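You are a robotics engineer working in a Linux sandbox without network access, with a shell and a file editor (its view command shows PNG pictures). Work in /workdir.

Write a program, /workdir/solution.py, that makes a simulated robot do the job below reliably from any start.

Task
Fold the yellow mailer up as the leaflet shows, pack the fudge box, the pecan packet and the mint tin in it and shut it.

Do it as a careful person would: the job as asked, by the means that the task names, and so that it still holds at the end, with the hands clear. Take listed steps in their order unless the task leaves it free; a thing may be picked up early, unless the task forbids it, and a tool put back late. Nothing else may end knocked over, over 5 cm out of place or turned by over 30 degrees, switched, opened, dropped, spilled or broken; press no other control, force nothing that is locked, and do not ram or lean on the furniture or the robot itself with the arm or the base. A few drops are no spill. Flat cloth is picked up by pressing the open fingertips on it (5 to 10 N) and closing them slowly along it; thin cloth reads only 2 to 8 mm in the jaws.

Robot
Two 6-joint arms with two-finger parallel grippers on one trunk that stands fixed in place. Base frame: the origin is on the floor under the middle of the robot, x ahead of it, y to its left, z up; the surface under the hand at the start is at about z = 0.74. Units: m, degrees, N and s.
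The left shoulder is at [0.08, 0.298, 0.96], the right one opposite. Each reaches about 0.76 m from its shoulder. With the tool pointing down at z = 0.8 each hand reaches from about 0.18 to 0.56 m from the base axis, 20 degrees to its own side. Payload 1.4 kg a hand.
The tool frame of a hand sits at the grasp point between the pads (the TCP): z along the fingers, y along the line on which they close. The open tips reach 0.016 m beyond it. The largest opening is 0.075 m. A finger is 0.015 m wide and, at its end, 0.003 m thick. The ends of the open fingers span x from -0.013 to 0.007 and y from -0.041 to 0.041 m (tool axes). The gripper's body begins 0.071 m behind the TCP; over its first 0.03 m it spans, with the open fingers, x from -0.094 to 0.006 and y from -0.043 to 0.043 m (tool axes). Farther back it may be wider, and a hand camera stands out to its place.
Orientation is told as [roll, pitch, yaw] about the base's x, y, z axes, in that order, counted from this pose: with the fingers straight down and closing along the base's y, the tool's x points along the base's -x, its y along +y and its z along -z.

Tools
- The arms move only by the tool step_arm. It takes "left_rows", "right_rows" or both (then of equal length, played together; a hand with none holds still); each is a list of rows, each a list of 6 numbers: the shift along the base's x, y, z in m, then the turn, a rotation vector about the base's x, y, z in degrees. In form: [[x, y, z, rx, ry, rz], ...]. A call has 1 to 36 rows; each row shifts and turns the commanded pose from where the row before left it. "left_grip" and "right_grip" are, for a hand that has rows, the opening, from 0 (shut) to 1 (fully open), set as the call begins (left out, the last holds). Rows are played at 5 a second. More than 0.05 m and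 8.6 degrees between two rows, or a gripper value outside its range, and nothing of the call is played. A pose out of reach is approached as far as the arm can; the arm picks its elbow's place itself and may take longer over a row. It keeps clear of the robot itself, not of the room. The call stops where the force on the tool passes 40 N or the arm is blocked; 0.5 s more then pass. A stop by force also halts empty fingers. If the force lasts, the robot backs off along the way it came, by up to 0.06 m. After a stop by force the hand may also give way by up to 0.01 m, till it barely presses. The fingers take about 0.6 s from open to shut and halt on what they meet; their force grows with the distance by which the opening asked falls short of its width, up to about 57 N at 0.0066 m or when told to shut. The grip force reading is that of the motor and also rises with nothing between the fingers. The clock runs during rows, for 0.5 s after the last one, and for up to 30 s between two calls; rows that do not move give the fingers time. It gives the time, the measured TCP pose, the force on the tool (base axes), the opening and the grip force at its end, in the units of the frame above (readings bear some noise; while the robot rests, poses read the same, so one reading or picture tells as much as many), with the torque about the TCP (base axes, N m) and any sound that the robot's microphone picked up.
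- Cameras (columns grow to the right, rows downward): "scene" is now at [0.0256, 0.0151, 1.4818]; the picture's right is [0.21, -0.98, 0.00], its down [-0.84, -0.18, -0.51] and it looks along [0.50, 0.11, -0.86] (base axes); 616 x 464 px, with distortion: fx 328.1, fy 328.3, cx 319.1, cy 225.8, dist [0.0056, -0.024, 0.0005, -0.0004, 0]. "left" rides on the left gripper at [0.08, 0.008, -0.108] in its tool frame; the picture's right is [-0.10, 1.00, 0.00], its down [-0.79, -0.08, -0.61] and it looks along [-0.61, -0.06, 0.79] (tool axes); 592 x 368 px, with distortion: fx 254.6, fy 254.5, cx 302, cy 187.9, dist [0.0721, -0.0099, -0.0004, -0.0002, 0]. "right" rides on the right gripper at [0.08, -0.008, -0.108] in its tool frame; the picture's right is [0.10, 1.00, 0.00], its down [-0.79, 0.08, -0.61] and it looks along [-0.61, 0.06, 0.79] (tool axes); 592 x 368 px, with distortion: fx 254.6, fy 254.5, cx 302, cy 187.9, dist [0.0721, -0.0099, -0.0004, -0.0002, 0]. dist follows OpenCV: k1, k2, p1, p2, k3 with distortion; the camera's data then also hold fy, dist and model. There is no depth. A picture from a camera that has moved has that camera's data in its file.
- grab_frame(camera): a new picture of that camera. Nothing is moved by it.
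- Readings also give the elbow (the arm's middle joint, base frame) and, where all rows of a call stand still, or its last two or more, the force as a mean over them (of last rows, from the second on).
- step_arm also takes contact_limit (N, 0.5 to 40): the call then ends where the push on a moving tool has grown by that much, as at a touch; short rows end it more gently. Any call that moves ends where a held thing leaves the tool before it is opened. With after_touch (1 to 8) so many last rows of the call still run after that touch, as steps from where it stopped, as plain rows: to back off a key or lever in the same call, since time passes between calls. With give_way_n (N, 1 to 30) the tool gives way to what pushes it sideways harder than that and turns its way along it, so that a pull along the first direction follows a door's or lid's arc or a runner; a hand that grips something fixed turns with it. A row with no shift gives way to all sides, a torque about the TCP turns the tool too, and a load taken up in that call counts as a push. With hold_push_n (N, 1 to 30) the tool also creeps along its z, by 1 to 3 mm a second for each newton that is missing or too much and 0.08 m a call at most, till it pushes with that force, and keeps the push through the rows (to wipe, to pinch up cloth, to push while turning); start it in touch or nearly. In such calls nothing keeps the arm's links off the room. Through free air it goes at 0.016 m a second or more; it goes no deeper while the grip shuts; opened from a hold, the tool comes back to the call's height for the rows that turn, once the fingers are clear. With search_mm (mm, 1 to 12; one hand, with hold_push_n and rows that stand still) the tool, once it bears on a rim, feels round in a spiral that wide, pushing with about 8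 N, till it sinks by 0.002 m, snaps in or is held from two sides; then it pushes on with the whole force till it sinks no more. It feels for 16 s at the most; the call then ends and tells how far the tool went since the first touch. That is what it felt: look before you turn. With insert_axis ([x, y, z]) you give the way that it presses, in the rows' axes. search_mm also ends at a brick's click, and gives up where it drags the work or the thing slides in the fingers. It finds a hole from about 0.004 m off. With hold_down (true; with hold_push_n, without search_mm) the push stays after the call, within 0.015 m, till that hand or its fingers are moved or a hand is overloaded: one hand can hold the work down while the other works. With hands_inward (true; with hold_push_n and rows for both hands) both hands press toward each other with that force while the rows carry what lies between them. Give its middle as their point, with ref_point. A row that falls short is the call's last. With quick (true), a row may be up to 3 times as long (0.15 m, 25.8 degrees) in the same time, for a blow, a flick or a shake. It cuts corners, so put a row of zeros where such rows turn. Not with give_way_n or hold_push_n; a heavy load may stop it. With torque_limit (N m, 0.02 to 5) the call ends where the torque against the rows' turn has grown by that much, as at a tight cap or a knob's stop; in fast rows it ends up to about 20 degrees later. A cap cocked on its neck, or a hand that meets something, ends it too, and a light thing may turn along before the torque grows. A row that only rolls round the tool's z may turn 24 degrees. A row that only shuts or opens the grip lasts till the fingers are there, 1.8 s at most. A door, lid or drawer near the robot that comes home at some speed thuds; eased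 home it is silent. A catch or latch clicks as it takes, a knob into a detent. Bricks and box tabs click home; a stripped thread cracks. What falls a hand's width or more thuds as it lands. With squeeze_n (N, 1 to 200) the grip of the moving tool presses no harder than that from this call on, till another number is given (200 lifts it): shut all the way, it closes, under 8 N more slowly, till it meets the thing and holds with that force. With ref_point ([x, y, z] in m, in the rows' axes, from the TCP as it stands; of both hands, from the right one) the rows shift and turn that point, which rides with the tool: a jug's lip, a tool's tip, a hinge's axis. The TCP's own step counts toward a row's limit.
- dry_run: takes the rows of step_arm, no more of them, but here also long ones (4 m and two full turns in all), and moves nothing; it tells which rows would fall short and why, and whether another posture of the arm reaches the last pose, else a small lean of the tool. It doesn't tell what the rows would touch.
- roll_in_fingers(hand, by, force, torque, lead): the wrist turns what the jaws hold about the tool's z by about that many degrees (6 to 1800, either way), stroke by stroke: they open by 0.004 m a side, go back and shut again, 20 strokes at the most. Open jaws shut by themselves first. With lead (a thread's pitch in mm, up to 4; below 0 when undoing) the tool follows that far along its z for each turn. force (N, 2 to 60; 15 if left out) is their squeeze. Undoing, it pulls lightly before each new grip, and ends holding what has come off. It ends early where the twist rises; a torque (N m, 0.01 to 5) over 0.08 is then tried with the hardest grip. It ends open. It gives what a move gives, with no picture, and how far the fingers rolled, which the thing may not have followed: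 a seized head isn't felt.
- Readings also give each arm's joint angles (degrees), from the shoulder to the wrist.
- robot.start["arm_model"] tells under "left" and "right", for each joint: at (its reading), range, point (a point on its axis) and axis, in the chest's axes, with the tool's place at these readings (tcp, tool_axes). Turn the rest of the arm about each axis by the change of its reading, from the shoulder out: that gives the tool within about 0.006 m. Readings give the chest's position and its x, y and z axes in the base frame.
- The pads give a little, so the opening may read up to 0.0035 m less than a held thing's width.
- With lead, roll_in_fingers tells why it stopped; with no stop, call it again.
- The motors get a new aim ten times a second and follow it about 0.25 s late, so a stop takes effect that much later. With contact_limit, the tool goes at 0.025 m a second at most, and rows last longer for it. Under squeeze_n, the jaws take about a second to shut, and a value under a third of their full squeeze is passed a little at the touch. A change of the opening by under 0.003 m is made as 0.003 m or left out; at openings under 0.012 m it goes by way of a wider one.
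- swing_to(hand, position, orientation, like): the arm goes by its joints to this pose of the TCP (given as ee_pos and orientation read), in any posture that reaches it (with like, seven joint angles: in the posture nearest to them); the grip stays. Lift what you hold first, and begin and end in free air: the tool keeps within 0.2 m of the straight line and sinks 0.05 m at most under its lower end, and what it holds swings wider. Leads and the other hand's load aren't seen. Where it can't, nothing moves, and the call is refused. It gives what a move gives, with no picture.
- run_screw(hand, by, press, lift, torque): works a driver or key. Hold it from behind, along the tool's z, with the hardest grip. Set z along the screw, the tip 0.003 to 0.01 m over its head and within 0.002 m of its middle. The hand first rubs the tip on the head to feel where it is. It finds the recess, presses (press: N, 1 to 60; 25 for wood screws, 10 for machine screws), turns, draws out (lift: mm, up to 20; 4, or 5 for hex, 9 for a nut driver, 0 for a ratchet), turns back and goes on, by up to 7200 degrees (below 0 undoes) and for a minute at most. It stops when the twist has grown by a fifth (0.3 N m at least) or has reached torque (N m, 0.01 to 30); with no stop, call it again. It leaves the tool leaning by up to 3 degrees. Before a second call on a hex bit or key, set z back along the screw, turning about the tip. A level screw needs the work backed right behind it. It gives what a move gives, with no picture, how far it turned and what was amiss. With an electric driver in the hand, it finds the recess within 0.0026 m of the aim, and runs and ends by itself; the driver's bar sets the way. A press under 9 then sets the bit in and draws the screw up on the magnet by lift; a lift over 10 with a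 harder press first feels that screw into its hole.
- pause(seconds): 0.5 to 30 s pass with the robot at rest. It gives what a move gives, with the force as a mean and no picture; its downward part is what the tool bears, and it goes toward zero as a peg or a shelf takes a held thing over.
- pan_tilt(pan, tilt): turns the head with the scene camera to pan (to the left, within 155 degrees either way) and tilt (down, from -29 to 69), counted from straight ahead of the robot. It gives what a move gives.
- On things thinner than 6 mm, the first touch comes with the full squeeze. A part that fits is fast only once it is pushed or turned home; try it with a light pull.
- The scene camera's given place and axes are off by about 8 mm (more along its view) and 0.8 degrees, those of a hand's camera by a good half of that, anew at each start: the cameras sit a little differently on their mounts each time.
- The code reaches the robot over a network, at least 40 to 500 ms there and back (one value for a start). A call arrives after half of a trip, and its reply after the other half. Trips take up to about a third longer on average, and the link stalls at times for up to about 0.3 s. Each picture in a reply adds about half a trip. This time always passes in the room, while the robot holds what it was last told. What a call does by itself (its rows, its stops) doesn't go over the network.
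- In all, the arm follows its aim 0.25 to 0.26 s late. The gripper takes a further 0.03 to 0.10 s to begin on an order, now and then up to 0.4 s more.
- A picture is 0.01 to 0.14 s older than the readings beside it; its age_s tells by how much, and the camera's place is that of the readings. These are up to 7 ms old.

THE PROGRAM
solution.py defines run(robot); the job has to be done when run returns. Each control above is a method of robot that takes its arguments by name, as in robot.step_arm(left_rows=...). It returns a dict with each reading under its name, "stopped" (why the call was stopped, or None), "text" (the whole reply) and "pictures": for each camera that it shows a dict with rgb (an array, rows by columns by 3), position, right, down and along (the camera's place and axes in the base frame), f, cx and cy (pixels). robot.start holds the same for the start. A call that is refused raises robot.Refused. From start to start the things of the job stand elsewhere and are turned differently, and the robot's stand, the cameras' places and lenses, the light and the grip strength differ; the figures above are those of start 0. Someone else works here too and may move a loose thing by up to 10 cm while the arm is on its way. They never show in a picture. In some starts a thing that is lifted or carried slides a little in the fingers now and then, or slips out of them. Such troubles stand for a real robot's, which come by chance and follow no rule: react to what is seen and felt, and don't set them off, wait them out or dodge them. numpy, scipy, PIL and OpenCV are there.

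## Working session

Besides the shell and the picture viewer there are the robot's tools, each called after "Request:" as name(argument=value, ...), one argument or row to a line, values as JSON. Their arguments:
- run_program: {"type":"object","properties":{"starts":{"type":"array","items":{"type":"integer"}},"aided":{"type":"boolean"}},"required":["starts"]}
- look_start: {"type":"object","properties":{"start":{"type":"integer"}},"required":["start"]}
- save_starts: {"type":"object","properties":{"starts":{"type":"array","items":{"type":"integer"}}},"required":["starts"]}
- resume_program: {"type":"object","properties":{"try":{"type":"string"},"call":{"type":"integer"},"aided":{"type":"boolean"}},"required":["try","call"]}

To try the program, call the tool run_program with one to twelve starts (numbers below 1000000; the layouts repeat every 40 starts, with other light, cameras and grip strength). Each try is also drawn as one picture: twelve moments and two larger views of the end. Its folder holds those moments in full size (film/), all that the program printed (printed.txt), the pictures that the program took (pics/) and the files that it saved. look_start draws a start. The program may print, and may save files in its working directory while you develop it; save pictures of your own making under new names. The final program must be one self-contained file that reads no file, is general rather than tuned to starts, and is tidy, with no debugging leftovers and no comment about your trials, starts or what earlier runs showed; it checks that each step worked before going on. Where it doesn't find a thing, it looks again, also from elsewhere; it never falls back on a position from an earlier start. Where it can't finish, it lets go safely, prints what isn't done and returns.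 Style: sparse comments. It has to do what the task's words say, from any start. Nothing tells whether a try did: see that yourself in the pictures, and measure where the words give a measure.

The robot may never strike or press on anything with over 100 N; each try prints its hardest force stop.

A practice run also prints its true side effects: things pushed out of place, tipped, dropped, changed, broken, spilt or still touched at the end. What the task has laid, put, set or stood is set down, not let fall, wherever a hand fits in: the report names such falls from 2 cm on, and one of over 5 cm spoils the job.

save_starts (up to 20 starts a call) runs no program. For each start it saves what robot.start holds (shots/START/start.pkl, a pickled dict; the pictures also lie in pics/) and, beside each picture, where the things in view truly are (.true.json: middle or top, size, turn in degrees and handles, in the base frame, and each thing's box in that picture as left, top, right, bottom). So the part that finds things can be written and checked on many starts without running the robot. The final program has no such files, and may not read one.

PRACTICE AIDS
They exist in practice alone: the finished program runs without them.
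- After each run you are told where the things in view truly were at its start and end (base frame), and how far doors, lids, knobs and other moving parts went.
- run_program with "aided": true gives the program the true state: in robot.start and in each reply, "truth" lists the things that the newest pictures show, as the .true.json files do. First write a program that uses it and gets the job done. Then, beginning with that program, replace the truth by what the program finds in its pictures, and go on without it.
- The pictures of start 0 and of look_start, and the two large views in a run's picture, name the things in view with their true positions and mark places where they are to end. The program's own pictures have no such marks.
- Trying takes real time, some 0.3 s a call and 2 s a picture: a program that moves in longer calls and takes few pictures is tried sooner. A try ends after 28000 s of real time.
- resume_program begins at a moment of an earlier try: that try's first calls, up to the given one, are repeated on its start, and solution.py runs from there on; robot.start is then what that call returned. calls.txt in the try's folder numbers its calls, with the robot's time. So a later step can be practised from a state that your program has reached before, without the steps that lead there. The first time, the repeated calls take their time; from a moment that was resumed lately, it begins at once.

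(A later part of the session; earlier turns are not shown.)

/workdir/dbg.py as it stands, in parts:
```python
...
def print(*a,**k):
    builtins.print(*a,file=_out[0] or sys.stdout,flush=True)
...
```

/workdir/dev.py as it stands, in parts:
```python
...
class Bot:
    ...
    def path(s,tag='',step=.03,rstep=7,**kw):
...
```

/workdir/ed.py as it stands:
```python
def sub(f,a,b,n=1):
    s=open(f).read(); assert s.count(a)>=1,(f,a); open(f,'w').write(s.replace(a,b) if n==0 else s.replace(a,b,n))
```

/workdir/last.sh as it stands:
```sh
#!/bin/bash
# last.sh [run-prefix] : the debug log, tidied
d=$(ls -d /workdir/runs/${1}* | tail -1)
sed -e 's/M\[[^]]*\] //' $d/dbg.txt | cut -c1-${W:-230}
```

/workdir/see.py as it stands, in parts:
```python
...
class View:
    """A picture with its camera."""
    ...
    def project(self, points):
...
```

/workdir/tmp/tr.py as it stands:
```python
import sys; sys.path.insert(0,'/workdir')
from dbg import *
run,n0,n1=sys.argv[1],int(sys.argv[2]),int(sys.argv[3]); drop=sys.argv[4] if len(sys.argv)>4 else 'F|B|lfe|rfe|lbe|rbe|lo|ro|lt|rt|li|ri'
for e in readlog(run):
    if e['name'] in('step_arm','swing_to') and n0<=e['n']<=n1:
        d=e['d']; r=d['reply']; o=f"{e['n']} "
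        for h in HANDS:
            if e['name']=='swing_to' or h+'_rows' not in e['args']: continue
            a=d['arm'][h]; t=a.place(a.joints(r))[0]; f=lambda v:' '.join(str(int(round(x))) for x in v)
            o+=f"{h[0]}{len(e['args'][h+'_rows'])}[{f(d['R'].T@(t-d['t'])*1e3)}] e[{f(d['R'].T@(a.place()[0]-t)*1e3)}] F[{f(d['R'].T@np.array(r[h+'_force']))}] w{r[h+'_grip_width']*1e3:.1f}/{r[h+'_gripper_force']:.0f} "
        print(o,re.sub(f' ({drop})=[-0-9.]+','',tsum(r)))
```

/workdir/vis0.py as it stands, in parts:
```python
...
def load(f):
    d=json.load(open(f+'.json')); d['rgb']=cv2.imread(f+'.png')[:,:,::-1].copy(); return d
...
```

```bash
cd /workdir && W=210 ./last.sh 105_start17 | sed -n '/STEP fold_left_side/,$p' | head -50; 
```

```text
[265] 544s STEP fold_left_side
[266] see q0.97 err(-0.4,-0.3,-0.0) moved 1/-1 B~58 | y-88 t0 F=76 B=59 lfe=76 rfe=75 rbe=75 lo=34 lt=1 li=31 ro=38 rt=1 ri=24 
[269] stood r[99 -22 52] e[-7 0 -1] F[3 -2 2] w45.4/0  | y-88 t0 F=76 B=59 lfe=76 rfe=83 rbe=76 lo=34 lt=1 li=31 ro=68.0 rt=2 ri=26 
[270] front l[-62 -58 45] e[6 -2 3] F[-2 -1 6] w2.7/55 r[101 -21 52] e[-9 -1 -1] F[2 -2 3] w45.4/1  | y-88 t0 F=88 B=59 lfe=76 rfe=87 rbe=76 lo=21 lt=1 li=31 ro=67.1 rt=3 ri=28 
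[271] pinched r[94 -18 57] e[-2 -4 -6] F[3 -3 8] w5.0/54  | y-88 t0 F=88 B=59 lfe=76 rfe=90 rbe=90 lo=22 lt=1 li=31 ro=90.4 rt=2 ri=4 
[276] see q0.91 err(1.0,-0.0,0.0) moved 2/0 B~57 | y-88 t0 F=88 B=59 lfe=76 rbe=90 lo=22 lt=1 li=31 ro=90.4 rt=2 ri=3 
[280] pinched l[-99 50 46] e[2 0 2] F[0 -1 3] w2.5/22  | y-88 t0 F=88 B=59 lfe=76 rbe=90 lo=22 lt=1 li=31 ro=90.4 rt=2 ri=3 
[281] upright l[-92 24 37] e[1 1 1] F[0 3 2] w2.5/24  | y-88 t0 F=88 B=91 lfe=76 rbe=90 lo=22 lt=1 li=31 ro=90.4 rt=2 ri=3 rw=-1 
[287] see q0.97 err(-1.5,0.2,0.7) moved 7/1 B~91 | y-88 t0 F=88 B=91 lfe=76 rbe=90 li=31 ro=90.4 ri=3 rw=-2 
[290] stood l[-85 -21 93] e[-5 -1 -1] F[-1 -1 1] w0.0/0  | y-88 t0 F=88 B=91 lfe=78 lbe=84 rbe=90 lo=25 li=45 ro=90.4 ri=3 rw=-2 
[292] down l[-83 -24 48] e[3 2 2] F[-1 -1 1] w43.8/0  | y-88 t0 F=88 B=91 lfe=78 lbe=84 rbe=90 lo=25 li=45 ro=90.4 ri=3 rw=-2 
[293] low l[-87 -13 18] e[1 1 1] F[1 1 -1] w43.8/0  | y-88 t0 F=88 B=91 lfe=78 lbe=84 rbe=90 lo=25 li=45 ro=90.4 ri=3 rw=-2 
[294] squeezed l[-88 -12 22] e[2 0 -3] F[-5 0 3] w3.5/32  | y-88 t1 F=88 B=91 lfe=90 lbe=84 rbe=90 lo=25 li=44 ro=90.4 rt=2 ri=2 rw=-2 
[296] gripped l[-89 -16 25] e[1 2 2] F[-1 0 1] w3.4/12  | y-88 t1 F=88 B=91 lfe=91 lbe=84 rbe=90 lo=25 li=44 ro=90.4 ri=3 rw=-2 
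[297] dragged l[-92 -21 21] e[4 7 6] F[1 1 16] w3.5/12  | y-88 t0 F=88 B=91 lfe=91 lbe=83 rbe=90 lo=25 li=44 ro=90.4 ri=3 rw=-2 
[300] eased l[-92 -21 22] e[4 7 5] F[0 0 0] w17.5/0  | y-88 t0 F=88 B=90 lfe=80 lbe=83 rbe=90 lo=25 li=44 ro=90.4 ri=3 rw=-1 
[302] gripped l[-90 -20 23] e[2 6 4] F[0 1 0] w3.4/12  | y-88 t0 F=88 B=90 lfe=92 lbe=83 rbe=90 lo=25 li=44 ro=90.4 ri=3 rw=-1 
[303] dragged l[-93 -27 18] e[5 12 9] F[0 3 17] w3.5/12  | y-88 t0 F=88 B=90 lfe=92 lbe=83 rbe=90 lo=25 li=44 ro=90.4 ri=3 rw=-1 
[306] eased l[-92 -21 21] e[4 7 6] F[1 0 -1] w17.4/0  | y-87 t0 F=88 B=90 lfe=81 lbe=82 rbe=90 lo=25 li=44 ro=90.4 ri=3 rw=-1 
[308] gripped l[-91 -20 22] e[3 6 5] F[-1 0 0] w3.4/12  | y-87 t0 F=88 B=90 lfe=92 lbe=82 rbe=90 lo=25 li=44 ro=90.4 ri=3 rw=-1 
[309] dragged l[-94 -26 17] e[6 12 10] F[-2 3 16] w3.4/12  | y-87 t0 F=88 B=89 lfe=92 lbe=82 rbe=90 lo=25 li=44 ro=90.4 ri=3 rw=-1 
[312] eased l[-92 -21 21] e[4 6 6] F[-1 0 -1] w17.4/0  | y-87 t0 F=88 B=89 lfe=82 lbe=82 rbe=90 lo=25 li=44 ro=90.4 rt=-1 ri=4 rw=-1 
[314] gripped l[-90 -20 23] e[2 5 4] F[-2 0 0] w3.4/12  | y-87 t0 F=88 B=89 lfe=92 lbe=81 rbe=90 lo=25 li=44 ro=90.4 ri=4 rw=-1 
[315] dragged l[-94 -26 18] e[6 11 9] F[0 2 18] w3.5/13  | y-87 t0 F=88 B=89 lfe=92 lbe=81 rbe=90 lo=25 li=44 ro=90.4 rt=-1 ri=4 rw=-1 
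[318] eased l[-93 -22 20] e[5 7 7] F[1 -1 -1] w17.4/0  | y-87 t0 F=88 B=89 lfe=82 lbe=81 rbe=90 lo=25 li=44 ro=90.4 rt=-1 ri=4 rw=-1 
[320] gripped l[-91 -21 22] e[3 7 5] F[-1 1 0] w3.4/12  | y-87 t0 F=88 B=89 lfe=92 lbe=80 rbe=90 lo=25 li=44 ro=90.4 ri=4 rw=-1 
[321] dragged l[-94 -26 18] e[6 11 9] F[0 2 17] w3.4/12  | y-87 t0 F=88 B=89 lfe=92 lbe=80 rbe=90 lo=25 li=44 ro=90.4 rt=-1 ri=4 rw=-1 
[324] eased l[-93 -22 20] e[5 8 7] F[0 0 -1] w17.4/0  | y-87 t0 F=88 B=89 lfe=82 lbe=80 rbe=90 lo=25 li=44 ro=90.4 rt=-1 ri=4 rw=-1 
[326] gripped l[-91 -21 22] e[3 7 5] F[-2 0 0] w3.4/12  | y-87 t0 F=88 B=89 lfe=92 lbe=80 rbe=90 lo=25 li=44 ro=90.4 ri=4 rw=-1 
[327] dragged l[-95 -27 17] e[7 13 10] F[-1 3 17] w3.5/13  | y-87 t0 F=88 B=88 lfe=92 lbe=80 rbe=90 lo=25 li=44 ro=90.4 rt=-2 ri=4 rw=-1 
[330] eased l[-93 -23 21] e[5 8 6] F[-1 1 -2] w17.5/0  | y-87 t0 F=88 B=88 lfe=82 lbe=79 rbe=90 lo=25 li=44 ro=90.4 rt=-2 ri=4 rw=-1 
[334] follow [2 2 2] l[-88 -24 78] e[2 2 2] F[0 0 1] w4.9/0  | y-87 t0 F=88 B=88 lfe=78 lbe=79 rbe=90 lo=25 li=44 ro=90.4 rt=-2 ri=4 
[335] follow [0 0 0] l[-86 -22 74] e[1 1 2] F[-1 0 0] w4.9/0  | y-87 t0 F=88 B=88 lfe=78 lbe=79 rbe=90 lo=25 li=44 ro=90.4 rt=-2 ri=4 
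[336] follow [ 0  0 -1] l[-86 -22 71] e[1 2 1] F[1 0 0] w4.9/0  | y-87 t0 F=88 B=88 lfe=78 lbe=79 rbe=90 lo=25 li=44 ro=90.4 rt=-2 ri=4 
[337] follow [ 2 12 21] l[-88 -34 49] e[3 14 22] F[3 3 6] w4.8/0  | y-87 t0 F=88 B=88 lfe=78 lbe=79 rbe=90 lo=25 li=44 ro=90.4 rt=-2 ri=4 rw=-1 
[337] seated l[-88 -34 49] e[3 14 22] F[3 3 6] w4.8/0  | y-87 t0 F=88 B=88 lfe=78 lbe=79 rbe=90 lo=25 li=44 ro=90.4 rt=-2 ri=4 rw=-1 
[340] see q0.88 err(-1.4,0.7,1.1) moved 6/1 lo~25 | y-87 t0 F=88 B=88 rbe=90 li=44 ro=90.4 rt=-2 ri=4 rw=-1 
[340] 699s TROUBLE not locked left
[341] see q0.96 err(-1.5,0.6,1.0) moved 0/-0 li~27 lo~25 lt~15 | y-87 t0 F=88 B=88 rbe=90 li=44 ro=90.4 rt=-2 ri=4 rw=-1 
[344] stood l[-85 -21 93] e[-5 -1 -1] F[-2 -1 0] w0.0/43  | y-87 t0 F=88 B=87 lfe=79 lbe=78 rbe=91 lo=28 li=46 ro=90.4 rt=-2 ri=4 
[346] down l[-81 -22 49] e[1 0 1] F[-2 -1 0] w44.5/0  | y-87 t0 F=88 B=87 lfe=79 lbe=78 rbe=90 lo=28 li=46 ro=90.4 rt=-2 ri=4 rw=-1 
[347] low l[-87 -16 17] e[1 4 2] F[1 2 -1] w44.5/0  | y-87 t0 F=88 B=87 lfe=79 lbe=78 rbe=90 lo=28 li=46 ro=90.4 rt=-2 ri=4 rw=-1 
[348] squeezed l[-88 -14 21] e[2 2 -2] F[-5 0 4] w3.5/32  | y-87 t2 F=88 B=87 lfe=91 lbe=78 rbe=91 lo=28 li=46 ro=90.4 ri=3 rw=-1 
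[350] gripped l[-89 -17 26] e[1 3 1] F[0 1 0] w3.2/13  | y-87 t1 F=88 B=87 lfe=91 lbe=78 rbe=90 lo=28 li=46 ro=90.4 ri=3 rw=-1 
[351] dragged l[-92 -23 20] e[4 9 7] F[-1 2 16] w3.4/14  | y-87 t0 F=88 B=87 lfe=91 lbe=78 rbe=90 lo=28 li=46 ro=90.4 rt=-2 ri=4 rw=-1 
[354] eased l[-92 -22 21] e[4 8 6] F[1 0 0] w17.4/0  | y-87 t0 F=88 B=87 lfe=81 lbe=78 rbe=90 lo=28 li=46 ro=90.4 rt=-2 ri=4 rw=-1 
[356] gripped l[-90 -21 23] e[2 6 4] F[-2 -1 1] w3.4/12  | y-87 t0 F=88 B=87 lfe=92 lbe=77 rbe=90 lo=28 li=46 ro=90.4 rt=-2 ri=4 rw=-1 
[357] dragged l[-92 -26 17] e[4 12 10] F[-1 2 18] w3.5/13  | y-86 t0 F=88 B=87 lfe=92 lbe=77 rbe=90 lo=28 li=46 ro=90.4 rt=-2 ri=4 rw=-1 
[360] eased l[-92 -22 20] e[4 8 7] F[0 -1 -1] w17.4/0  | y-86 t0 F=88 B=87 lfe=81 lbe=77 rbe=90 lo=28 li=46 ro=90.4 rt=-2 ri=4 rw=-1 
[362] gripped l[-90 -20 22] e[2 6 5] F[-1 -1 0] w2.9/24  | y-86 t1 F=88 B=87 lfe=92 lbe=77 rbe=90 lo=28 li=46 ro=90.4 rt=-2 ri=4 rw=-1 
```

```bash
cd /workdir && W=210 ./last.sh 105_start22 | sed -n '/STEP fold_left_side/,$p' | head -28; 
```

```text
[276] 521s STEP fold_left_side
[277] see q0.97 err(0.6,-0.3,0.5) moved 0/0 B~56 | y-89 t0 F=76 B=57 lfe=78 rfe=77 lbe=74 rbe=74 lo=42 lt=1 li=23 ro=43 rt=1 ri=20 rw=-9 
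[280] stood r[96 -22 54] e[-4 0 -3] F[3 -2 3] w45.1/1  | y-89 t0 F=76 B=57 lfe=78 rfe=84 lbe=74 rbe=78 lo=42 lt=1 li=23 ro=71.8 rt=2 ri=23 rw=-9 
[281] front l[-63 -57 46] e[5 -2 3] F[-1 -2 5] w2.5/59 r[97 -21 54] e[-5 -1 -3] F[2 -3 3] w45.1/1  | y-89 t0 F=89 B=57 lfe=84 rfe=88 lbe=74 rbe=78 lo=38 lt=1 li=23 ro=71.1 rt=3 ri=24 rw=-9 
[282] pinched r[95 -19 58] e[-3 -3 -7] F[2 -4 6] w5.0/59  | y-89 t0 F=89 B=57 lfe=83 rfe=90 lbe=74 rbe=90 lo=38 lt=1 li=23 ro=90.4 rt=2 ri=3 rw=-9 
[287] see q0.96 err(0.5,-0.6,-0.8) moved 1/-1 B~39 | y-89 t0 F=89 B=57 lfe=83 rfe=90 lbe=74 rbe=90 lo=38 lt=1 li=23 ro=90.4 rt=2 ri=3 
[291] pinched l[-100 67 48] e[3 -3 -1] F[-1 0 3] w2.3/23  | y-89 t0 F=89 B=44 lfe=83 rfe=90 lbe=76 rbe=90 lo=38 lt=1 li=23 ro=90.4 rt=2 ri=3 lw=-2 
[292] upright l[-93 27 44] e[2 -2 -5] F[-1 2 4] w2.3/24  | y-89 t0 F=89 B=92 lfe=83 rfe=90 lbe=88 rbe=90 lo=38 lt=1 li=23 ro=90.4 rt=2 ri=3 lw=-2 rw=-9 
[298] see q0.97 err(-1.4,-0.2,0.5) moved 3/1 B~92 | y-89 t0 F=89 B=92 rfe=90 rbe=90 lt=1 li=23 ro=90.4 rt=2 ri=2 L=-1 lw=-2 rw=-9 
[301] stood l[-93 -20 91] e[3 -2 1] F[-2 0 0] w0.0/25  | y-89 t0 F=89 B=92 lfe=89 rfe=90 lbe=89 rbe=92 lo=87.0 lt=4 li=28 ro=90.4 rt=2 ri=2 lw=-3 rw=-9 
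[303] down l[-76 -17 54] e[-4 -5 -4] F[-2 -1 2] w44.3/0  | y-89 t0 F=89 B=91 lfe=90 rfe=90 lbe=90 rbe=92 lo=89.9 lt=17 li=107.3 ro=90.4 rt=3 ri=2 lw=-2 
[304] low l[-80 -9 21] e[-6 -3 -2] F[2 2 -1] w44.3/0  | y-89 t0 F=89 B=91 lfe=89 rfe=90 lbe=89 rbe=92 lo=89.1 lt=15 li=131.2 ro=90.4 rt=3 ri=2 rw=-9 
[305] squeezed l[-93 -9 20] e[7 -3 -1] F[-5 1 2] w10.9/28  | y-89 t0 F=89 B=91 lfe=90 rfe=90 lbe=90 rbe=91 lo=90.5 lt=58 li=121.5 ro=90.4 rt=3 ri=2 rw=-9 
[307] gripped l[-93 -11 23] e[5 -3 4] F[-2 3 -2] w9.9/15  | y-89 t0 F=89 B=91 lfe=90 rfe=90 lbe=90 rbe=91 lo=90.4 lt=58 li=121.3 ro=90.4 rt=2 ri=2 rw=-9 
[308] dragged l[-93 -16 19] e[5 2 8] F[0 3 14] w9.7/14  | y-89 t0 F=89 B=91 lfe=90 rfe=90 lbe=90 rbe=91 lo=90.4 lt=60.1 li=119.4 ro=90.4 rt=2 ri=2 rw=-9 
[311] eased l[-90 -18 21] e[2 4 6] F[0 1 -2] w16.8/1  | y-89 t0 F=89 B=91 lfe=90 rfe=90 lbe=90 rbe=91 lo=90.2 lt=53 li=119.9 ro=90.4 ri=2 rw=-9 
[313] gripped l[-94 -18 21] e[6 3 6] F[-2 1 0] w9.2/28  | y-89 t0 F=89 B=91 lfe=90 rfe=90 lbe=90 rbe=91 lo=90.4 lt=58 li=121.2 ro=90.4 ri=2 rw=-9 
[314] dragged l[-94 -24 17] e[6 10 10] F[-1 2 16] w9.2/28  | y-89 t0 F=89 B=91 lfe=90 rfe=90 lbe=90 rbe=91 lo=90.4 lt=59 li=120.3 ro=90.4 ri=2 rw=-9 
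[317] eased l[-91 -21 20] e[3 6 7] F[0 -1 1] w17.4/1  | y-89 t0 F=89 B=91 lfe=90 rfe=90 lbe=90 rbe=91 lo=90.1 lt=53 li=119.3 ro=90.4 ri=2 rw=-9 
[319] gripped l[-94 -20 21] e[6 6 6] F[-3 -1 0] w9.5/26  | y-89 t0 F=89 B=91 lfe=90 rfe=90 lbe=90 rbe=91 lo=90.4 lt=58 li=121.3 ro=90.4 ri=2 rw=-9 
[320] dragged l[-95 -26 16] e[7 11 11] F[-3 2 17] w9.5/25  | y-89 t0 F=89 B=91 lfe=90 rfe=90 lbe=90 rbe=91 lo=90.4 lt=60 li=120.0 ro=90.4 ri=2 rw=-9 
[323] eased l[-91 -20 21] e[3 6 6] F[-1 0 0] w17.4/1  | y-89 t0 F=89 B=91 lfe=90 rfe=90 lbe=90 rbe=91 lo=90.1 lt=53 li=119.0 ro=90.4 rt=2 ri=2 rw=-9 
[325] gripped l[-94 -20 21] e[6 6 6] F[-3 0 0] w9.5/25  | y-89 t0 F=89 B=91 lfe=90 rfe=90 lbe=90 rbe=91 lo=90.4 lt=58 li=121.3 ro=90.4 ri=2 rw=-9 
[326] dragged l[-95 -26 16] e[7 12 11] F[-1 3 17] w9.2/25  | y-89 t0 F=89 B=91 lfe=90 rfe=90 lbe=90 rbe=91 lo=90.4 lt=60 li=120.0 ro=90.4 rt=2 ri=2 rw=-9 
[329] eased l[-93 -20 21] e[5 6 6] F[0 0 0] w17.4/0  | y-89 t0 F=89 B=91 lfe=90 rfe=90 lbe=90 rbe=91 lo=90.2 lt=54 li=119.3 ro=90.4 ri=2 rw=-9 
[331] gripped l[-95 -20 22] e[7 6 5] F[-2 0 1] w9.5/27  | y-89 t0 F=89 B=91 lfe=90 rfe=90 lbe=90 rbe=91 lo=90.4 lt=58 li=121.3 ro=90.4 ri=2 rw=-9 
[332] dragged l[-95 -26 17] e[7 11 10] F[-3 2 17] w9.2/27  | y-89 t0 F=89 B=91 lfe=90 rfe=90 lbe=90 rbe=91 lo=90.4 lt=59 li=120.2 ro=90.4 ri=2 rw=-9 
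[335] eased l[-94 -20 21] e[6 6 6] F[1 0 -1] w17.2/0  | y-89 t0 F=89 B=91 lfe=90 rfe=90 lbe=90 rbe=91 lo=90.2 lt=56 li=118.9 ro=90.4 ri=2 rw=-9 
```

```bash
cd /workdir && for r in 105_start5 105_start10 105_start11 105_start2 105_start6 104_start17 104_start10; do echo $r; W=260 ./last.sh $r | sed -n '/STEP fold_left_side/,/STEP centre/p' | grep -E ' (low|squeezed|gripped|dragged|seated) |click|TROUB' | python3 -c "
import sys,re
for l in sys.stdin:
    m=re.match(r'\[(\d+)\] (\w+) ([lr])(\[.*?\]) e(\[.*?\]) F(\[.*?\]) (w\S+)',l)
    if not m: print('   ',l.strip()[:70]); continue
    s=m[3]; print('  ',m[2][:4],s,m[4],m[6],m[7],' '.join(re.findall(s+'[oti]=\S+',l)))
"; done 2>/dev/null
```

```text
105_start5
   low l [-79 -8 23] [0 0 0] w43.8/0 lo=90.3 lt=99.2 li=49
   sque l [-92 -7 24] [-6 0 3] w10.2/29 lo=90.4 lt=68.1 li=111.9
   grip l [-92 -10 25] [-2 1 -1] w9.3/26 lo=90.4 lt=69.1 li=110.9
   drag l [-94 -14 22] [-2 3 14] w9.1/26 lo=90.4 lt=69.1 li=110.9
   grip l [-93 -19 22] [-3 -1 0] w9.6/10 lo=90.4 lt=68.9 li=111.1
   drag l [-96 -25 18] [-2 4 16] w9.4/10 lo=90.4 lt=78.6 li=101.7
    <321> heard: click, click
   grip l [-93 -18 22] [-1 0 0] w9.6/12 lo=90.4 lt=79.5 li=100.8
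   drag l [-96 -24 16] [-1 4 16] w9.4/11 lo=90.4 lt=79.5 li=100.8
   seat l [-83 -37 46] [3 3 7] w4.5/0 lo=89.6 lt=79.6 li=99.7
   low r [78 -9 24] [-1 1 0] w43.8/0 ro=90.2 rt=99.3 ri=50
   sque r [88 -7 26] [3 0 5] w9.6/33 ro=90.4 rt=68.7 ri=111.3
   grip r [89 -15 26] [-1 2 0] w9.6/9 ro=90.4 rt=68.9 ri=111.1
    <355> heard: click, click
   drag r [90 -20 18] [-1 3 12] w9.6/10 ro=90.4 rt=79.5 ri=100.8
   seat r [85 -23 70] [0 -3 24] w3.0/0 ro=90.4 rt=94.1 ri=86.3
105_start10
   low l [-80 -8 24] [2 0 0] w43.7/0 lo=90.3 lt=99.1 li=51
   sque l [-92 -8 24] [-4 -1 4] w10.9/27 lo=90.4 lt=68.7 li=111.3
   grip l [-91 -11 26] [-2 2 0] w9.5/27 lo=90.4 lt=68.4 li=111.6
   drag l [-93 -15 23] [-2 2 16] w9.2/26 lo=90.4 lt=68.2 li=111.7
   grip l [-92 -18 24] [-2 1 -2] w9.5/18 lo=90.4 lt=68.7 li=111.3
   drag l [-94 -23 20] [-2 2 20] w9.5/17 lo=90.4 lt=72.1 li=108.1
   grip l [-92 -18 23] [0 0 1] w9.5/12 lo=90.4 lt=74.4 li=105.8
    <337> heard: click, click
   drag l [-94 -23 20] [-1 3 18] w9.5/11 lo=90.4 lt=79.6 li=100.8
   seat l [-88 -25 71] [-1 -4 24] w3.4/1 lo=90.4 lt=94.0 li=86.3
   low r [79 -8 26] [-2 0 1] w44.2/1 ro=90.3 rt=99.3 ri=47
   sque r [90 -6 27] [4 0 4] w9.8/31 ro=90.4 rt=69.6 ri=110.4
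   grip r [91 -14 25] [0 1 0] w9.5/16 ro=90.4 rt=69.0 ri=111.0
   drag r [91 -20 20] [1 1 14] w9.5/15 ro=90.4 rt=75.0 ri=105.2
   grip r [91 -19 23] [0 3 0] w9.5/14 ro=90.4 rt=77.1 ri=103.2
    <376> heard: click, click
   drag r [92 -26 17] [0 2 17] w9.5/14 ro=90.4 rt=79.5 ri=100.8
   seat r [84 -22 69] [-1 0 18] w4.8/0 ro=89.7 rt=94.3 ri=86.1
105_start11
   low l [-80 -8 23] [2 1 0] w44.3/0 lo=90.2 lt=98.8 li=48
   sque l [-94 -8 23] [-4 1 3] w11.1/27 lo=90.4 lt=69.4 li=110.6
   grip l [-94 -12 26] [-1 2 0] w10.0/12 lo=90.4 lt=68.8 li=111.2
    <340> heard: click, click
   drag l [-95 -16 22] [-1 4 12] w9.7/11 lo=90.4 lt=79.5 li=100.8
   seat l [-87 -24 66] [1 -1 19] w3.5/0 lo=90.2 lt=94.2 li=86.2
   low r [79 -6 25] [-2 1 0] w44.8/1 ro=89.7 rt=98.5 ri=50
   sque r [88 -4 27] [4 0 4] w10.3/28 ro=90.4 rt=72.5 ri=107.6
   grip r [89 -13 24] [0 1 0] w9.7/14 ro=90.4 rt=78.4 ri=101.9
    <373> heard: click, click
   drag r [92 -17 20] [0 3 14] w9.5/13 ro=90.4 rt=79.8 ri=100.6
   seat r [89 -23 70] [0 -1 22] w3.0/0 ro=90.0 rt=86.2 ri=93.2
105_start2
105_start6
   low l [-81 -9 23] [1 1 0] w43.6/1 lo=90.3 lt=99.1 li=51
   sque l [-94 -9 23] [-6 -2 3] w11.2/27 lo=90.4 lt=68.7 li=111.3
   grip l [-94 -15 25] [-1 1 0] w10.0/12 lo=90.4 lt=68.9 li=111.1
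    <323> heard: click, click
   drag l [-96 -19 21] [-1 2 13] w10.0/10 lo=90.4 lt=80.0 li=100.3
   seat l [-89 -26 69] [-2 -2 24] w3.6/1 lo=90.4 lt=94.1 li=86.2
   low r [80 -6 24] [-3 1 0] w44.8/0 ro=90.1 rt=99.2 ri=49
   sque r [90 -5 26] [4 0 5] w9.8/30 ro=90.4 rt=68.7 ri=111.3
   grip r [89 -9 28] [1 2 1] w9.0/31 ro=90.3 rt=67.6 ri=112.3
   drag r [89 -14 22] [1 1 15] w8.8/30 ro=90.3 rt=67.5 ri=112.5
   grip r [90 -18 24] [1 0 0] w9.4/12 ro=90.3 rt=68.6 ri=111.4
   drag r [90 -23 18] [1 2 15] w9.4/11 ro=90.4 rt=78.5 ri=101.8
    <363> heard: click, click
   seat r [86 -25 69] [1 -3 24] w4.8/0 ro=90.4 rt=89.8 ri=90.6
104_start17
   low l [-80 -10 23] [2 0 0] w43.8/0 lo=89.9 lt=98.3 li=54
   sque l [-90 -9 24] [-4 0 5] w10.8/28 lo=90.4 lt=68.6 li=111.4
   grip l [-90 -15 25] [-1 1 0] w10.4/10 lo=90.4 lt=68.7 li=111.2
    <304> heard: click, click
   drag l [-91 -19 19] [0 3 11] w9.9/9 lo=90.4 lt=79.7 li=100.6
   seat l [-86 -24 69] [1 -1 23] w3.8/0 lo=90.0 lt=94.2 li=86.2
   low r [79 -8 23] [-2 0 1] w44.4/0 ro=90.3 rt=99.0 ri=48
   sque r [89 -6 25] [4 -1 5] w9.9/28 ro=90.4 rt=68.4 ri=111.6
   grip r [89 -11 27] [0 1 0] w9.4/16 ro=90.4 rt=72.6 ri=107.5
   drag r [90 -16 22] [0 2 17] w9.2/16 ro=90.4 rt=73.8 ri=106.4
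   grip r [90 -20 23] [1 0 0] w9.1/26 ro=90.4 rt=76.3 ri=103.9
   drag r [91 -26 19] [1 1 18] w9.0/26 ro=90.4 rt=76.3 ri=103.9
   grip r [90 -21 23] [1 0 0] w9.2/16 ro=90.4 rt=78.0 ri=102.2
    <349> heard: click, click
   drag r [91 -27 18] [1 2 19] w9.2/16 ro=90.4 rt=79.9 ri=100.4
   seat r [86 -24 69] [0 -2 21] w4.5/0 ro=90.1 rt=89.5 ri=90.9
104_start10
   low l [-81 -8 24] [2 -1 0] w45.1/0 lo=90.3 lt=99.0 li=51
   sque l [-92 -8 23] [-5 -1 3] w10.9/30 lo=90.4 lt=71.1 li=109.0
   grip l [-92 -12 25] [-2 1 0] w9.5/30 lo=90.4 lt=70.9 li=109.1
   drag l [-94 -16 22] [-2 1 16] w9.2/29 lo=90.4 lt=70.8 li=109.3
   grip l [-92 -18 23] [-1 2 0] w9.5/16 lo=90.4 lt=75.7 li=104.6
    <311> heard: click, click
   drag l [-95 -23 20] [-2 1 18] w9.5/15 lo=90.4 lt=79.7 li=100.6
   seat l [-86 -24 69] [-1 -1 22] w3.1/0 lo=90.4 lt=94.0 li=86.4
   low r [79 -8 27] [-2 1 2] w44.2/0 ro=90.3 rt=99.3 ri=46
   sque r [89 -5 28] [5 0 4] w9.8/32 ro=90.4 rt=69.4 ri=110.6
   grip r [89 -8 29] [-1 2 0] w9.5/11 ro=90.3 rt=68.0 ri=111.9
    <344> heard: click, click
   drag r [90 -13 23] [1 2 13] w9.5/11 ro=90.4 rt=79.5 ri=100.8
   seat r [85 -24 69] [0 -2 21] w4.8/0 ro=89.7 rt=93.7 ri=86.8
```

```bash
cd /workdir && for r in 105_start22 105_start5 105_start10 105_start11 105_start2 105_start6 104_start17 104_start10; do echo $r; W=260 ./last.sh $r | sed -n '/STEP fold_left_side/,/STEP centre/p' | grep -E ' (down) ' | head -2| python3 -c "
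import sys,re
for l in sys.stdin:
    m=re.match(r'\[(\d+)\] (\w+) ([lr])(\[.*?\]) e(\[.*?\]) F(\[.*?\]) (w\S+)',l)
    s=m[3]; print('  ',m[1],m[2][:4],s,m[4],m[6],m[7],' '.join(re.findall(s+'[oti]=\S+',l)))
"; done 2>/dev/null; python3 tmp/tr.py 105_start22 299 304 'F|B|.fe|.be|r.|.w|L';  python3 tmp/tr.py 105_start6 313 318 'F|B|.fe|.be|r.|.w|L'; grep -n 'STEP' runs/105_start2/dbg.txt | cut -c1-60
```

```text
105_start22
   303 down l [-76 -17 54] [-2 -1 2] w44.3/0 lo=89.9 lt=17 li=107.3
   357 down l [-85 -25 66] [-3 -7 13] w44.5/1 lo=49 lt=39 li=81.3
105_start5
   305 down l [-75 -17 53] [-2 -1 2] w43.7/0 lo=90.0 lt=81.0 li=42
   350 down r [78 -17 54] [0 -1 1] w43.8/0 ro=89.4 rt=92.5 ri=33
105_start10
   320 down l [-76 -18 55] [0 -2 3] w43.7/0 lo=89.8 lt=79.4 li=43
   365 down r [76 -18 54] [1 -1 2] w44.2/0 ro=90.0 rt=80.1 ri=40
105_start11
   335 down l [-77 -17 56] [-1 -1 1] w44.0/0 lo=90.0 lt=70.2 li=46
   368 down r [77 -17 55] [2 -2 2] w44.3/0 ro=90.0 rt=77.2 ri=46
105_start2
105_start6
   318 down l [-78 -18 54] [-1 -1 2] w43.6/0 lo=90.0 lt=80.3 li=45
   351 down r [78 -18 55] [2 0 2] w44.4/0 ro=90.0 rt=87.3 ri=37
104_start17
   299 down l [-78 -18 55] [0 -1 2] w44.5/0 lo=89.9 lt=78.0 li=48
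   332 down r [78 -17 55] [1 -1 3] w44.2/0 ro=90.1 rt=77.8 ri=42
104_start10
   300 down l [-76 -17 55] [-2 -1 1] w44.5/0 lo=89.9 lt=80.0 li=43
   339 down r [77 -18 55] [2 -1 2] w44.2/0 ro=89.9 rt=87.0 ri=33
299 l7[-217 -31 55] e[2 9 5] F[1 1 1] w0.0/25  M[0.406, 0.004, 0.741] y-89 t0 lo=38 lt=1 li=23 
300  M[0.406, 0.004, 0.741] y-89 t0 lo=38 lt=1 li=23 
301 l12[-93 -20 91] e[3 -2 1] F[-2 0 0] w0.0/25  M[0.406, 0.005, 0.741] y-89 t0 lo=87.0 lt=4 li=28 
302 l2[-98 -22 93] e[10 0 -1] F[-3 -1 1] w44.1/0  M[0.406, 0.005, 0.741] y-89 t0 lo=90.4 lt=12 li=43 
303 l6[-76 -17 54] e[-4 -5 -4] F[-2 -1 2] w44.3/0  M[0.406, 0.005, 0.741] y-89 t0 lo=89.9 lt=17 li=107.3 
304 l9[-80 -9 21] e[-6 -3 -2] F[2 2 -1] w44.3/0  M[0.406, 0.005, 0.741] y-89 t0 lo=89.1 lt=15 li=131.2 
314 l7[-215 -33 53] e[0 11 7] F[0 1 2] w0.0/46  M[0.403, 0.02, 0.741] y-85 t0 lo=40 lt=1 li=23 
315  M[0.403, 0.02, 0.741] y-85 t0 lo=40 lt=1 li=23 
316 l12[-93 -19 92] e[3 -3 0] F[-1 0 0] w0.0/46  M[0.403, 0.021, 0.741] y-85 t0 lo=90.2 lt=4 li=27 
317 l2[-102 -21 92] e[14 -1 0] F[-4 -1 3] w43.4/0  M[0.403, 0.021, 0.741] y-85 t0 lo=90.4 lt=14 li=46 
318 l6[-78 -18 54] e[-2 -4 -4] F[-1 -1 2] w43.6/0  M[0.403, 0.021, 0.741] y-85 t0 lo=90.0 lt=80.3 li=45 
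1:[1] 1s STEP survey
3:[36] 60s STEP clear_table
26:[71] 110s STEP clear_table
39:[89] 138s STEP raise_wall front
60:[132] 229s STEP raise_wall back
84:[185] 341s STEP fold_ears left
108:[229] 421s STEP fold_ears right
134:[277] 506s STEP fold_left_side
157:[322] 578s STEP fold_right_side
187:[380] 685s STEP centre
189:[387] 694s STEP pack fudge box 2.7
191:[388] 694s STEP pack pecan packet 20.7
207:[412] 725s STEP pack pecan packet 20.7
216:[428] 751s STEP pack pecan packet 20.7
225:[444] 777s STEP pack pecan packet 20.7
234:[460] 804s STEP pack pecan packet 20.7
```

```bash
cd /workdir && W=200 ./last.sh 105_start25 | sed -n '/STEP raise_wall/,$p' | grep -v '^  File\|^    ' | head -24; python3 tmp/tr.py 105_start25 100 127 'xx' | cut -c1-170
```

```text
[88] 164s STEP raise_wall front
[88] 164s lead [22.    0.95] [   0.36    0.05 -129.68] left left front ear 0 -1
[91] see q0.95 err(-2.4,0.6,0.4) moved 2/0  | y-107 t0 
[96] caught r[-111 -85 9] e[1 3 -8] F[-3 0 14] w53.8/9  | y-108 t0 
[97] rolled r[-97 -84 19] e[-4 2 2] F[-3 0 7] w37.8/0  | y-107 t0 lfe=7 
[103] caught r[-113 -83 9] e[3 1 -9] F[1 0 10] w46.8/8  | y-107 t0 lfe=5 
[104] rolled r[-102 -81 23] e[3 -1 -4] F[-1 0 9] w43.3/6  | y-107 t0 lfe=52 
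[107] caught r[-114 -83 9] e[4 1 -9] F[0 0 11] w46.0/11  | y-108 t0 lfe=13 
[108] rolled r[-101 -82 23] e[3 0 -4] F[-2 0 9] w42.5/10  | y-107 t0 lfe=61 
[111] spanned r[-138 -78 104] e[5 -3 -3] F[0 1 0] w64.4/0  | y-107 t0 lfe=28 
[113] see q0.98 err(-0.2,0.7,0.1) moved 2/-0  | y-107 t0 
[115] see q0.98 err(-0.1,0.7,0.1) moved 0/0  | y-107 t0 lfe=28 
[117] low l[-131 -86 15] e[0 2 0] F[-1 -1 2] w45.2/0  | y-107 t0 lfe=28 
[118] scooped l[-110 -82 16] e[4 -2 -1] F[-2 2 1] w45.2/0  | y-107 t0 lfe=28 
[119] pinched l[-102 -84 28] e[-5 0 -3] F[0 0 -1] w2.0/55  | y-107 t1 lfe=53 
[121] let go l[-94 -83 34] e[1 -1 -3] F[1 0 1] w2.0/55  | y139 t0 lfe=85 
  <125> heard: thud
[126] see q-576.88 err(107.0,166.3,42.4) moved 228/-60 lfe~42 | y37 t128 
[126] 241s TROUBLE raise_wall the mailer does not look as it should lead>let_go>locate
[128] see q-659.29 err(107.0,166.3,42.4) moved 228/-60 lfe~42 | y37 t128 
[128] 243s TROUBLE raise_wall the mailer does not look as it should 
[130] see q-1538.00 err(107.0,166.3,42.4) moved 228/-60 lfe~42 | y37 t128 
[130] 244s TROUBLE raise_wall the mailer does not look as it should 
[132] see q-659.29 err(107.0,166.3,42.4) moved 228/-60 lfe~42 | y37 t128 
100 r7[-115 -82 21] e[1 0 -2] F[2 -1 1] w64.0/0  M[0.432, -0.051, 0.742] y-107 t0 lfe=7 
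101 r7[-111 -83 14] e[-3 1 -5] F[1 0 19] w63.6/0  M[0.432, -0.051, 0.742] y-107 t0 lfe=7 
102 r4[-113 -84 9] e[-2 2 -9] F[6 -1 15] w63.2/0  M[0.432, -0.051, 0.742] y-107 t0 lfe=7 
103 r8[-113 -83 9] e[3 1 -9] F[1 0 10] w46.8/8  M[0.432, -0.05, 0.742] y-107 t0 lfe=5 
104 r13[-102 -81 23] e[3 -1 -4] F[-1 0 9] w43.3/6  M[0.432, -0.05, 0.742] y-107 t0 lfe=52 
105 r3[-109 -83 28] e[3 1 -3] F[0 0 10] w63.6/0  M[0.432, -0.051, 0.742] y-107 t0 lfe=22 
106 r10[-120 -85 8] e[6 3 -9] F[5 -1 13] w64.0/0  M[0.432, -0.05, 0.742] y-107 t0 lfe=14 
107 r8[-114 -83 9] e[4 1 -9] F[0 0 11] w46.0/11  M[0.432, -0.048, 0.742] y-108 t0 lfe=13 
108 r13[-101 -82 23] e[3 0 -4] F[-2 0 9] w42.5/10  M[0.431, -0.05, 0.742] y-107 t0 lfe=61 
109 r3[-108 -83 28] e[3 1 -3] F[1 1 9] w64.0/0  M[0.431, -0.05, 0.742] y-107 t0 lfe=28 
110 r7[-133 -81 71] e[5 -2 -3] F[0 1 -1] w64.4/0  M[0.431, -0.05, 0.742] y-107 t0 lfe=28 
111 r2[-138 -78 104] e[5 -3 -3] F[0 1 0] w64.4/0  M[0.431, -0.05, 0.742] y-107 t0 lfe=28 
112 r20[443 -69 264] e[1 1 -4] F[0 0 0] w64.4/0  M[0.431, -0.05, 0.742] y-107 t0 
114 l11[-145 -87 53] e[-2 3 3] F[1 -2 0] w45.2/0  M[0.431, -0.05, 0.742] y-107 t0 lfe=28 
116  M[0.431, -0.05, 0.742] y-107 t0 lfe=28 
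117 l5[-131 -86 15] e[0 2 0] F[-1 -1 2] w45.2/0  M[0.431, -0.05, 0.742] y-107 t0 lfe=28 
118 l6[-110 -82 16] e[4 -2 -1] F[-2 2 1] w45.2/0  M[0.431, -0.05, 0.742] y-107 t0 lfe=28 
119 l8[-102 -84 28] e[-5 0 -3] F[0 0 -1] w2.0/55  M[0.43, -0.054, 0.743] y-107 t1 lfe=53 
120 l36[-106 21 33] e[-1 0 -3] F[-2 -4 0] w2.0/55  M[0.363, 0.042, 0.742] y140 t0 lfe=85 
121 l1[-106 22 34] e[-1 -1 -3] F[0 -1 1] w2.0/55  M[0.363, 0.043, 0.742] y139 t0 lfe=85 
122 l2[-94 -83 34] e[2 -1 -3] F[0 -1 0] w2.0/55  M[0.363, 0.043, 0.742] y139 t0 lfe=85 
123 l4[-94 -83 34] e[2 -1 -3] F[2 0 0] w40.2/0  M[0.36, 0.045, 0.743] y141 t3 lfe=52 
124 l2[-101 -84 84] e[4 0 -4] F[4 1 0] w40.2/0  M[0.356, 0.045, 0.755] y139 t23 lfe=48 
125 l21[339 -237 263] e[1 -1 -3] F[0 -1 1] w40.2/0  M[0.201, -0.003, 0.171] y37 t128 
127 l1[338 -238 263] e[2 0 -3] F[0 -1 0] w40.2/0 r1[-232 454 265] e[-2 1 -5] F[0 -1 -1] w64.4/0  M[0.201, -0.003, 0.171] y37 t128 
```

```bash
cd /workdir && W=200 ./last.sh 105_start1 | sed -n '/STEP fold_ears/,$p' | grep -v '^  File\|^    ' | sed -E 's/ (F|B|lfe|rfe|lbe|rbe)=[-0-9.]+//g' | head -16; grep SURVEY runs/105_start1/dbg.txt;  W=200 ./last.sh 105_start8 | sed -n '/STEP clear/,$p' | head -12
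```

```text
[166] 342s STEP fold_ears left
[168] see q0.97 err(-2.1,-2.6,-0.8) moved 2/-0 lbe~-0 B~67 | y-73 t0 
[171] pinched r[62 -66 45] e[-1 -2 0] F[1 -1 0] w2.7/54  | y-74 t1 
[174] see q0.96 err(-1.9,-0.6,-0.2) moved 3/-0 lbe~2 B~65 | y-89 t0 
[174] held r[67 -66 45] e[-3 0 2] F[-1 1 2] w2.7/54  | y-89 t0 
[180] caught l[-196 -32 3] e[3 5 -3] F[0 -1 11] w70.6/5  | y-89 t0 lo=-1 lt=1 
[181] rolled l[-185 -33 26] e[0 6 0] F[-1 -2 12] w62.3/8  | y-89 t0 lt=4 li=41 
[184] caught l[-198 -31 3] e[4 4 -3] F[-1 -1 10] w61.6/8  | y-89 t0 lt=-3 li=10 
[185] rolled l[-184 -33 26] e[3 6 -2] F[-1 -2 13] w61.5/7  | y-89 t0 lt=1 li=51 
[188] spanned l[-210 -30 100] e[-1 -3 0] F[1 0 0] w74.5/0  | y-89 t0 lt=-1 li=21 
[189] see q0.95 err(-0.0,-1.3,-0.5) moved 3/-0 lbe~2 B~63 | y-89 t0 lt=-1 li=21 
[192] behind l[-125 78 10] e[1 1 1] F[-1 1 0] w0.0/0  | y-89 t0 lt=-1 li=21 
[193] 90 l[-99 28 25] e[5 3 6] F[-2 2 -1] w0.0/0  | y-89 t0 lt=-1 li=21 
[194] swept l[-65 38 22] e[2 5 3] F[-2 -2 2] w0.0/0  | y-90 t0 lt=-1 li=21 
[195] out l[-159 21 90] e[-1 -3 0] F[0 0 -1] w0.0/0  | y-90 t0 lt=-1 li=21 
[196] see q0.96 err(-1.4,-0.2,0.7) moved 1/0 lbe~70 B~61 | y-90 t0 lt=-1 li=21 lw=1 
[36] 68s SURVEY gauge [-11.57  -4.04   0.  ] [0.03] foot [ 0.75 -0.07  0.75  0.31]
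[36] 62s STEP clear_table
[37] see q0.98 err(0.0,-0.0,0.0) moved 0/0  | y174 t0 
[38] item pecan packet 1.92 [0.576 0.251] 90 err[1. 2.] 0 tilt 0
[38] item fudge box 1.82 [0.255 0.455] 102 err[-1.  2.] 1 tilt 0
[38] item mint tin 1.51 [ 0.25 -0.26] 82 err[ 2. -2.] 1 tilt 0
[42] item mint tin 1.70 [ 0.242 -0.263] 80 err[-6. -5.] -1 tilt 0
  <43> right hand out of reach, approached as far as the arm can: row 6 (row 6: the arm would meet the robot's body; short by 0.006 m and 0.0 degrees)
[43] 72s TROUBLE clear_table a move fell short park>pick>follow>move>play
[49] see q0.98 err(-0.0,0.1,0.0) moved 0/-0  | y174 t0 
[49] 81s STEP clear_table
[50] see q0.98 err(0.0,0.1,0.0) moved 0/-0  | y174 t0 
[51] item pecan packet 1.92 [0.576 0.251] 90 err[1. 2.] 0 tilt 0
```

```bash
cd /workdir && cat mont.py; grep SURVEY runs/105_start25/dbg.txt; python3 - <<'E'
import sys; sys.path.insert(0,'/workdir')
from dbg import *
from see import *
import cv2
ims=[]
for run,n in (('105_start25',36),('105_start11',36)):
    f=sorted(glob.glob(f'runs/{run}/p0*_scene.pkl')); f=[x for x in f if int(x.split('/p')[-1][:3])<=n][-1]
    v=View(pickle.load(open(f,'rb'))); im=v.rgb.copy()
    for x in (.25,.3,.35,.4):
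        for y in np.arange(-.5,.51,.1): cv2.circle(im,np.int32(v.project(np.array([x,y,.74]))),1,(255,0,0),-1)
    ims.append(im)
cv2.imwrite('tmp/a.png',np.hstack(ims)[...,::-1])
E
```

```text
import sys,glob
from PIL import Image,ImageDraw
# usage: mont.py out cols scale files...
out,cols,sc=sys.argv[1],int(sys.argv[2]),float(sys.argv[3])
fs=sys.argv[4:]
ims=[]
for f in fs:
    m=Image.open(f).convert('RGB')
    if f.endswith('left.png') or f.endswith('right.png'): m=m.rotate(180)
    m=m.resize((int(m.width*sc),int(m.height*sc)),Image.LANCZOS)
    ImageDraw.Draw(m).text((3,3),f.split('/')[-1],fill=(0,255,0)); ims.append(m)
w=max(m.width for m in ims);h=max(m.height for m in ims)
W=Image.new('RGB',(w*cols,h*((len(ims)+cols-1)//cols)))
for i,m in enumerate(ims): W.paste(m,((i%cols)*w,(i//cols)*h))
W.save(out)
[36] 59s SURVEY gauge [3.53 8.25 0.  ] [0.92] foot [ 0.84 -0.13  0.8   0.24]
```

View /workdir/tmp/a.png

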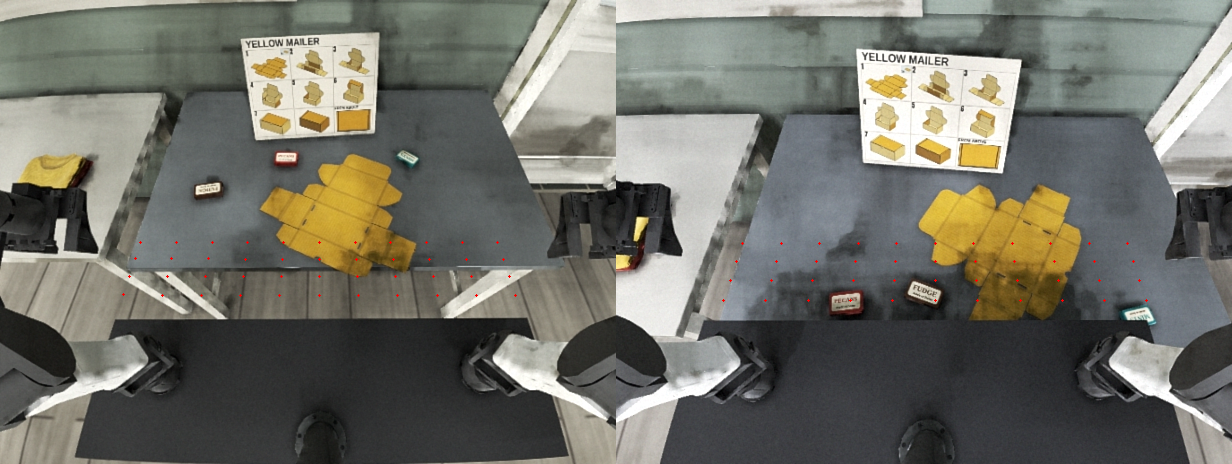

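```bash
cd /workdir && W=200 ./last.sh 105_start1/ | sed -n '/STEP fold_ears/,$p' | grep -v '^  File\|^    ' | sed -E 's/ (F|B|lfe|rfe|lbe|rbe)=[-0-9.]+//g' | head -16; grep SURVEY runs/105_start1/dbg.txt; python3 tmp/tr.py 105_start1/ 172 186 'F|B|.fe|.be'
```

```text
[36] 68s SURVEY gauge [-11.57  -4.04   0.  ] [0.03] foot [ 0.75 -0.07  0.75  0.31]sed: can't read /workdir/runs/105_start1/solution.py/dbg.txt: Not a directory
Traceback (most recent call last):
  File "/workdir/tmp/tr.py", line 4, in <module>
    for e in readlog(run):
             ~~~~~~~^^^^^
  File "/workdir/dbg.py", line 6, in readlog
    f=open(sorted(glob.glob(f'/workdir/runs/{d}*/log.pkl'))[0],'rb'); o=[]
           ~~~~~~~~~~~~~~~~~~~~~~~~~~~~~~~~~~~~~~~~~~~~~~~~^^^
IndexError: list index out of range
```

```bash
cd /workdir && cat > last.sh <<'E'
#!/bin/bash
d=/workdir/runs/$1; [ -d $d ] || d=$(ls -d /workdir/runs/${1}* | tail -1)
sed -e 's/M\[[^]]*\] //' $d/dbg.txt | grep -v '^  File\|^    \|^Trace' | cut -c1-${W:-230}
E
python3 - <<'E'
from ed import sub
sub('dbg.py',"f=open(sorted(glob.glob(f'/workdir/runs/{d}*/log.pkl'))[0],'rb')","f=open((glob.glob(f'/workdir/runs/{d}/log.pkl') or sorted(glob.glob(f'/workdir/runs/{d}*/log.pkl')))[0],'rb')")
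E
W=200 ./last.sh 105_start1 | sed -n '/STEP fold_ears/,$p' | sed -E 's/ (F|B|lfe|rfe|lbe|rbe)=[-0-9.]+//g' | head -14;  python3 tmp/tr.py 105_start1 168 186 'F|B|.fe|.be'
```

```text
[169] 340s STEP fold_ears left
[171] see q0.96 err(-1.4,-3.0,-1.1) moved 3/-1 lbe~18 B~65 | y-99 t0 L=-1 
[174] pinched r[61 -67 46] e[1 -2 -1] F[1 -1 1] w2.5/55  | y-99 t0 L=-1 
[177] see q0.98 err(-1.6,-1.3,-1.1) moved 2/-1 lbe~17 B~62 | y-90 t0 L=-1 
[177] held r[64 -61 46] e[-2 0 0] F[-2 1 2] w2.5/55  | y-90 t0 L=-1 
[183] caught l[-203 -31 3] e[10 4 -4] F[0 -1 10] w50.5/2  | y-90 t0 
[184] rolled l[-191 -29 24] e[13 2 -4] F[-5 0 11] w51.2/0  | y-90 t0 
[190] caught l[-207 -32 3] e[14 5 -4] F[-1 0 10] w50.3/2  | y-90 t0 
[191] rolled l[-194 -29 23] e[16 2 -4] F[-4 -1 10] w49.3/0  | y-90 t0 
[197] caught l[-199 -30 4] e[6 3 -3] F[1 0 10] w52.0/3  | y-90 t0 
[198] rolled l[-186 -28 23] e[8 1 -3] F[-2 -1 12] w50.5/0  | y-90 t0 
[204] caught l[-207 -31 3] e[14 4 -5] F[-1 -1 13] w50.5/0  | y-90 t0 
[205] rolled l[-194 -29 24] e[17 2 -4] F[-6 -1 9] w49.5/0  | y-90 t0 
[208] spanned l[-220 -24 98] e[-2 -4 4] F[-1 0 -1] w75.0/0  | y-90 t0 
168 l14[-448 -149 261] e[-2 -1 -1] F[0 1 1] w40.0/0  M[0.404, 0.015, 0.741] y-99 t0 
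170 r13[77 -85 96] e[-1 5 5] F[1 0 1] w44.5/0  M[0.404, 0.015, 0.741] y-99 t0 L=-1 
172  M[0.404, 0.015, 0.741] y-99 t0 L=-1 
173 r7[63 -69 44] e[-2 1 1] F[1 -2 1] w44.5/0  M[0.404, 0.015, 0.741] y-99 t0 L=-1 
174 r5[61 -67 46] e[1 -2 -1] F[1 -1 1] w2.5/55  M[0.403, 0.016, 0.741] y-99 t0 L=-1 
175 r5[82 -42 47] e[-2 -1 -1] F[-1 2 0] w2.5/55  M[0.412, 0.001, 0.742] y-90 t0 L=-1 
176 r4[64 -64 46] e[-2 0 0] F[-2 1 2] w2.5/55  M[0.411, 0.001, 0.741] y-90 t0 L=-1 
178 l9[-195 -33 88] e[-1 6 1] F[-1 -1 -1] w75.0/0  M[0.411, 0.001, 0.741] y-90 t0 
179  M[0.411, 0.001, 0.741] y-90 t0 
180 l5[-196 -31 17] e[0 4 2] F[0 0 1] w75.0/0  M[0.411, 0.001, 0.741] y-90 t0 
181 l7[-195 -30 9] e[-1 3 -1] F[0 -2 16] w74.7/0  M[0.411, 0.001, 0.742] y-90 t0 
182 l4[-198 -30 4] e[2 3 -4] F[4 1 14] w74.7/0  M[0.411, 0.001, 0.742] y-90 t0 
183 l8[-203 -31 3] e[10 4 -4] F[0 -1 10] w50.5/2  M[0.411, 0.001, 0.742] y-90 t0 
184 l13[-191 -29 24] e[13 2 -4] F[-5 0 11] w51.2/0  M[0.411, 0.001, 0.742] y-90 t0 
185 l4[-199 -28 33] e[12 1 -5] F[1 2 9] w74.2/0  M[0.411, 0.001, 0.742] y-90 t0 
186 l7[-218 -28 71] e[-1 0 2] F[1 2 0] w75.0/0  M[0.411, 0.001, 0.741] y-90 t0 
```

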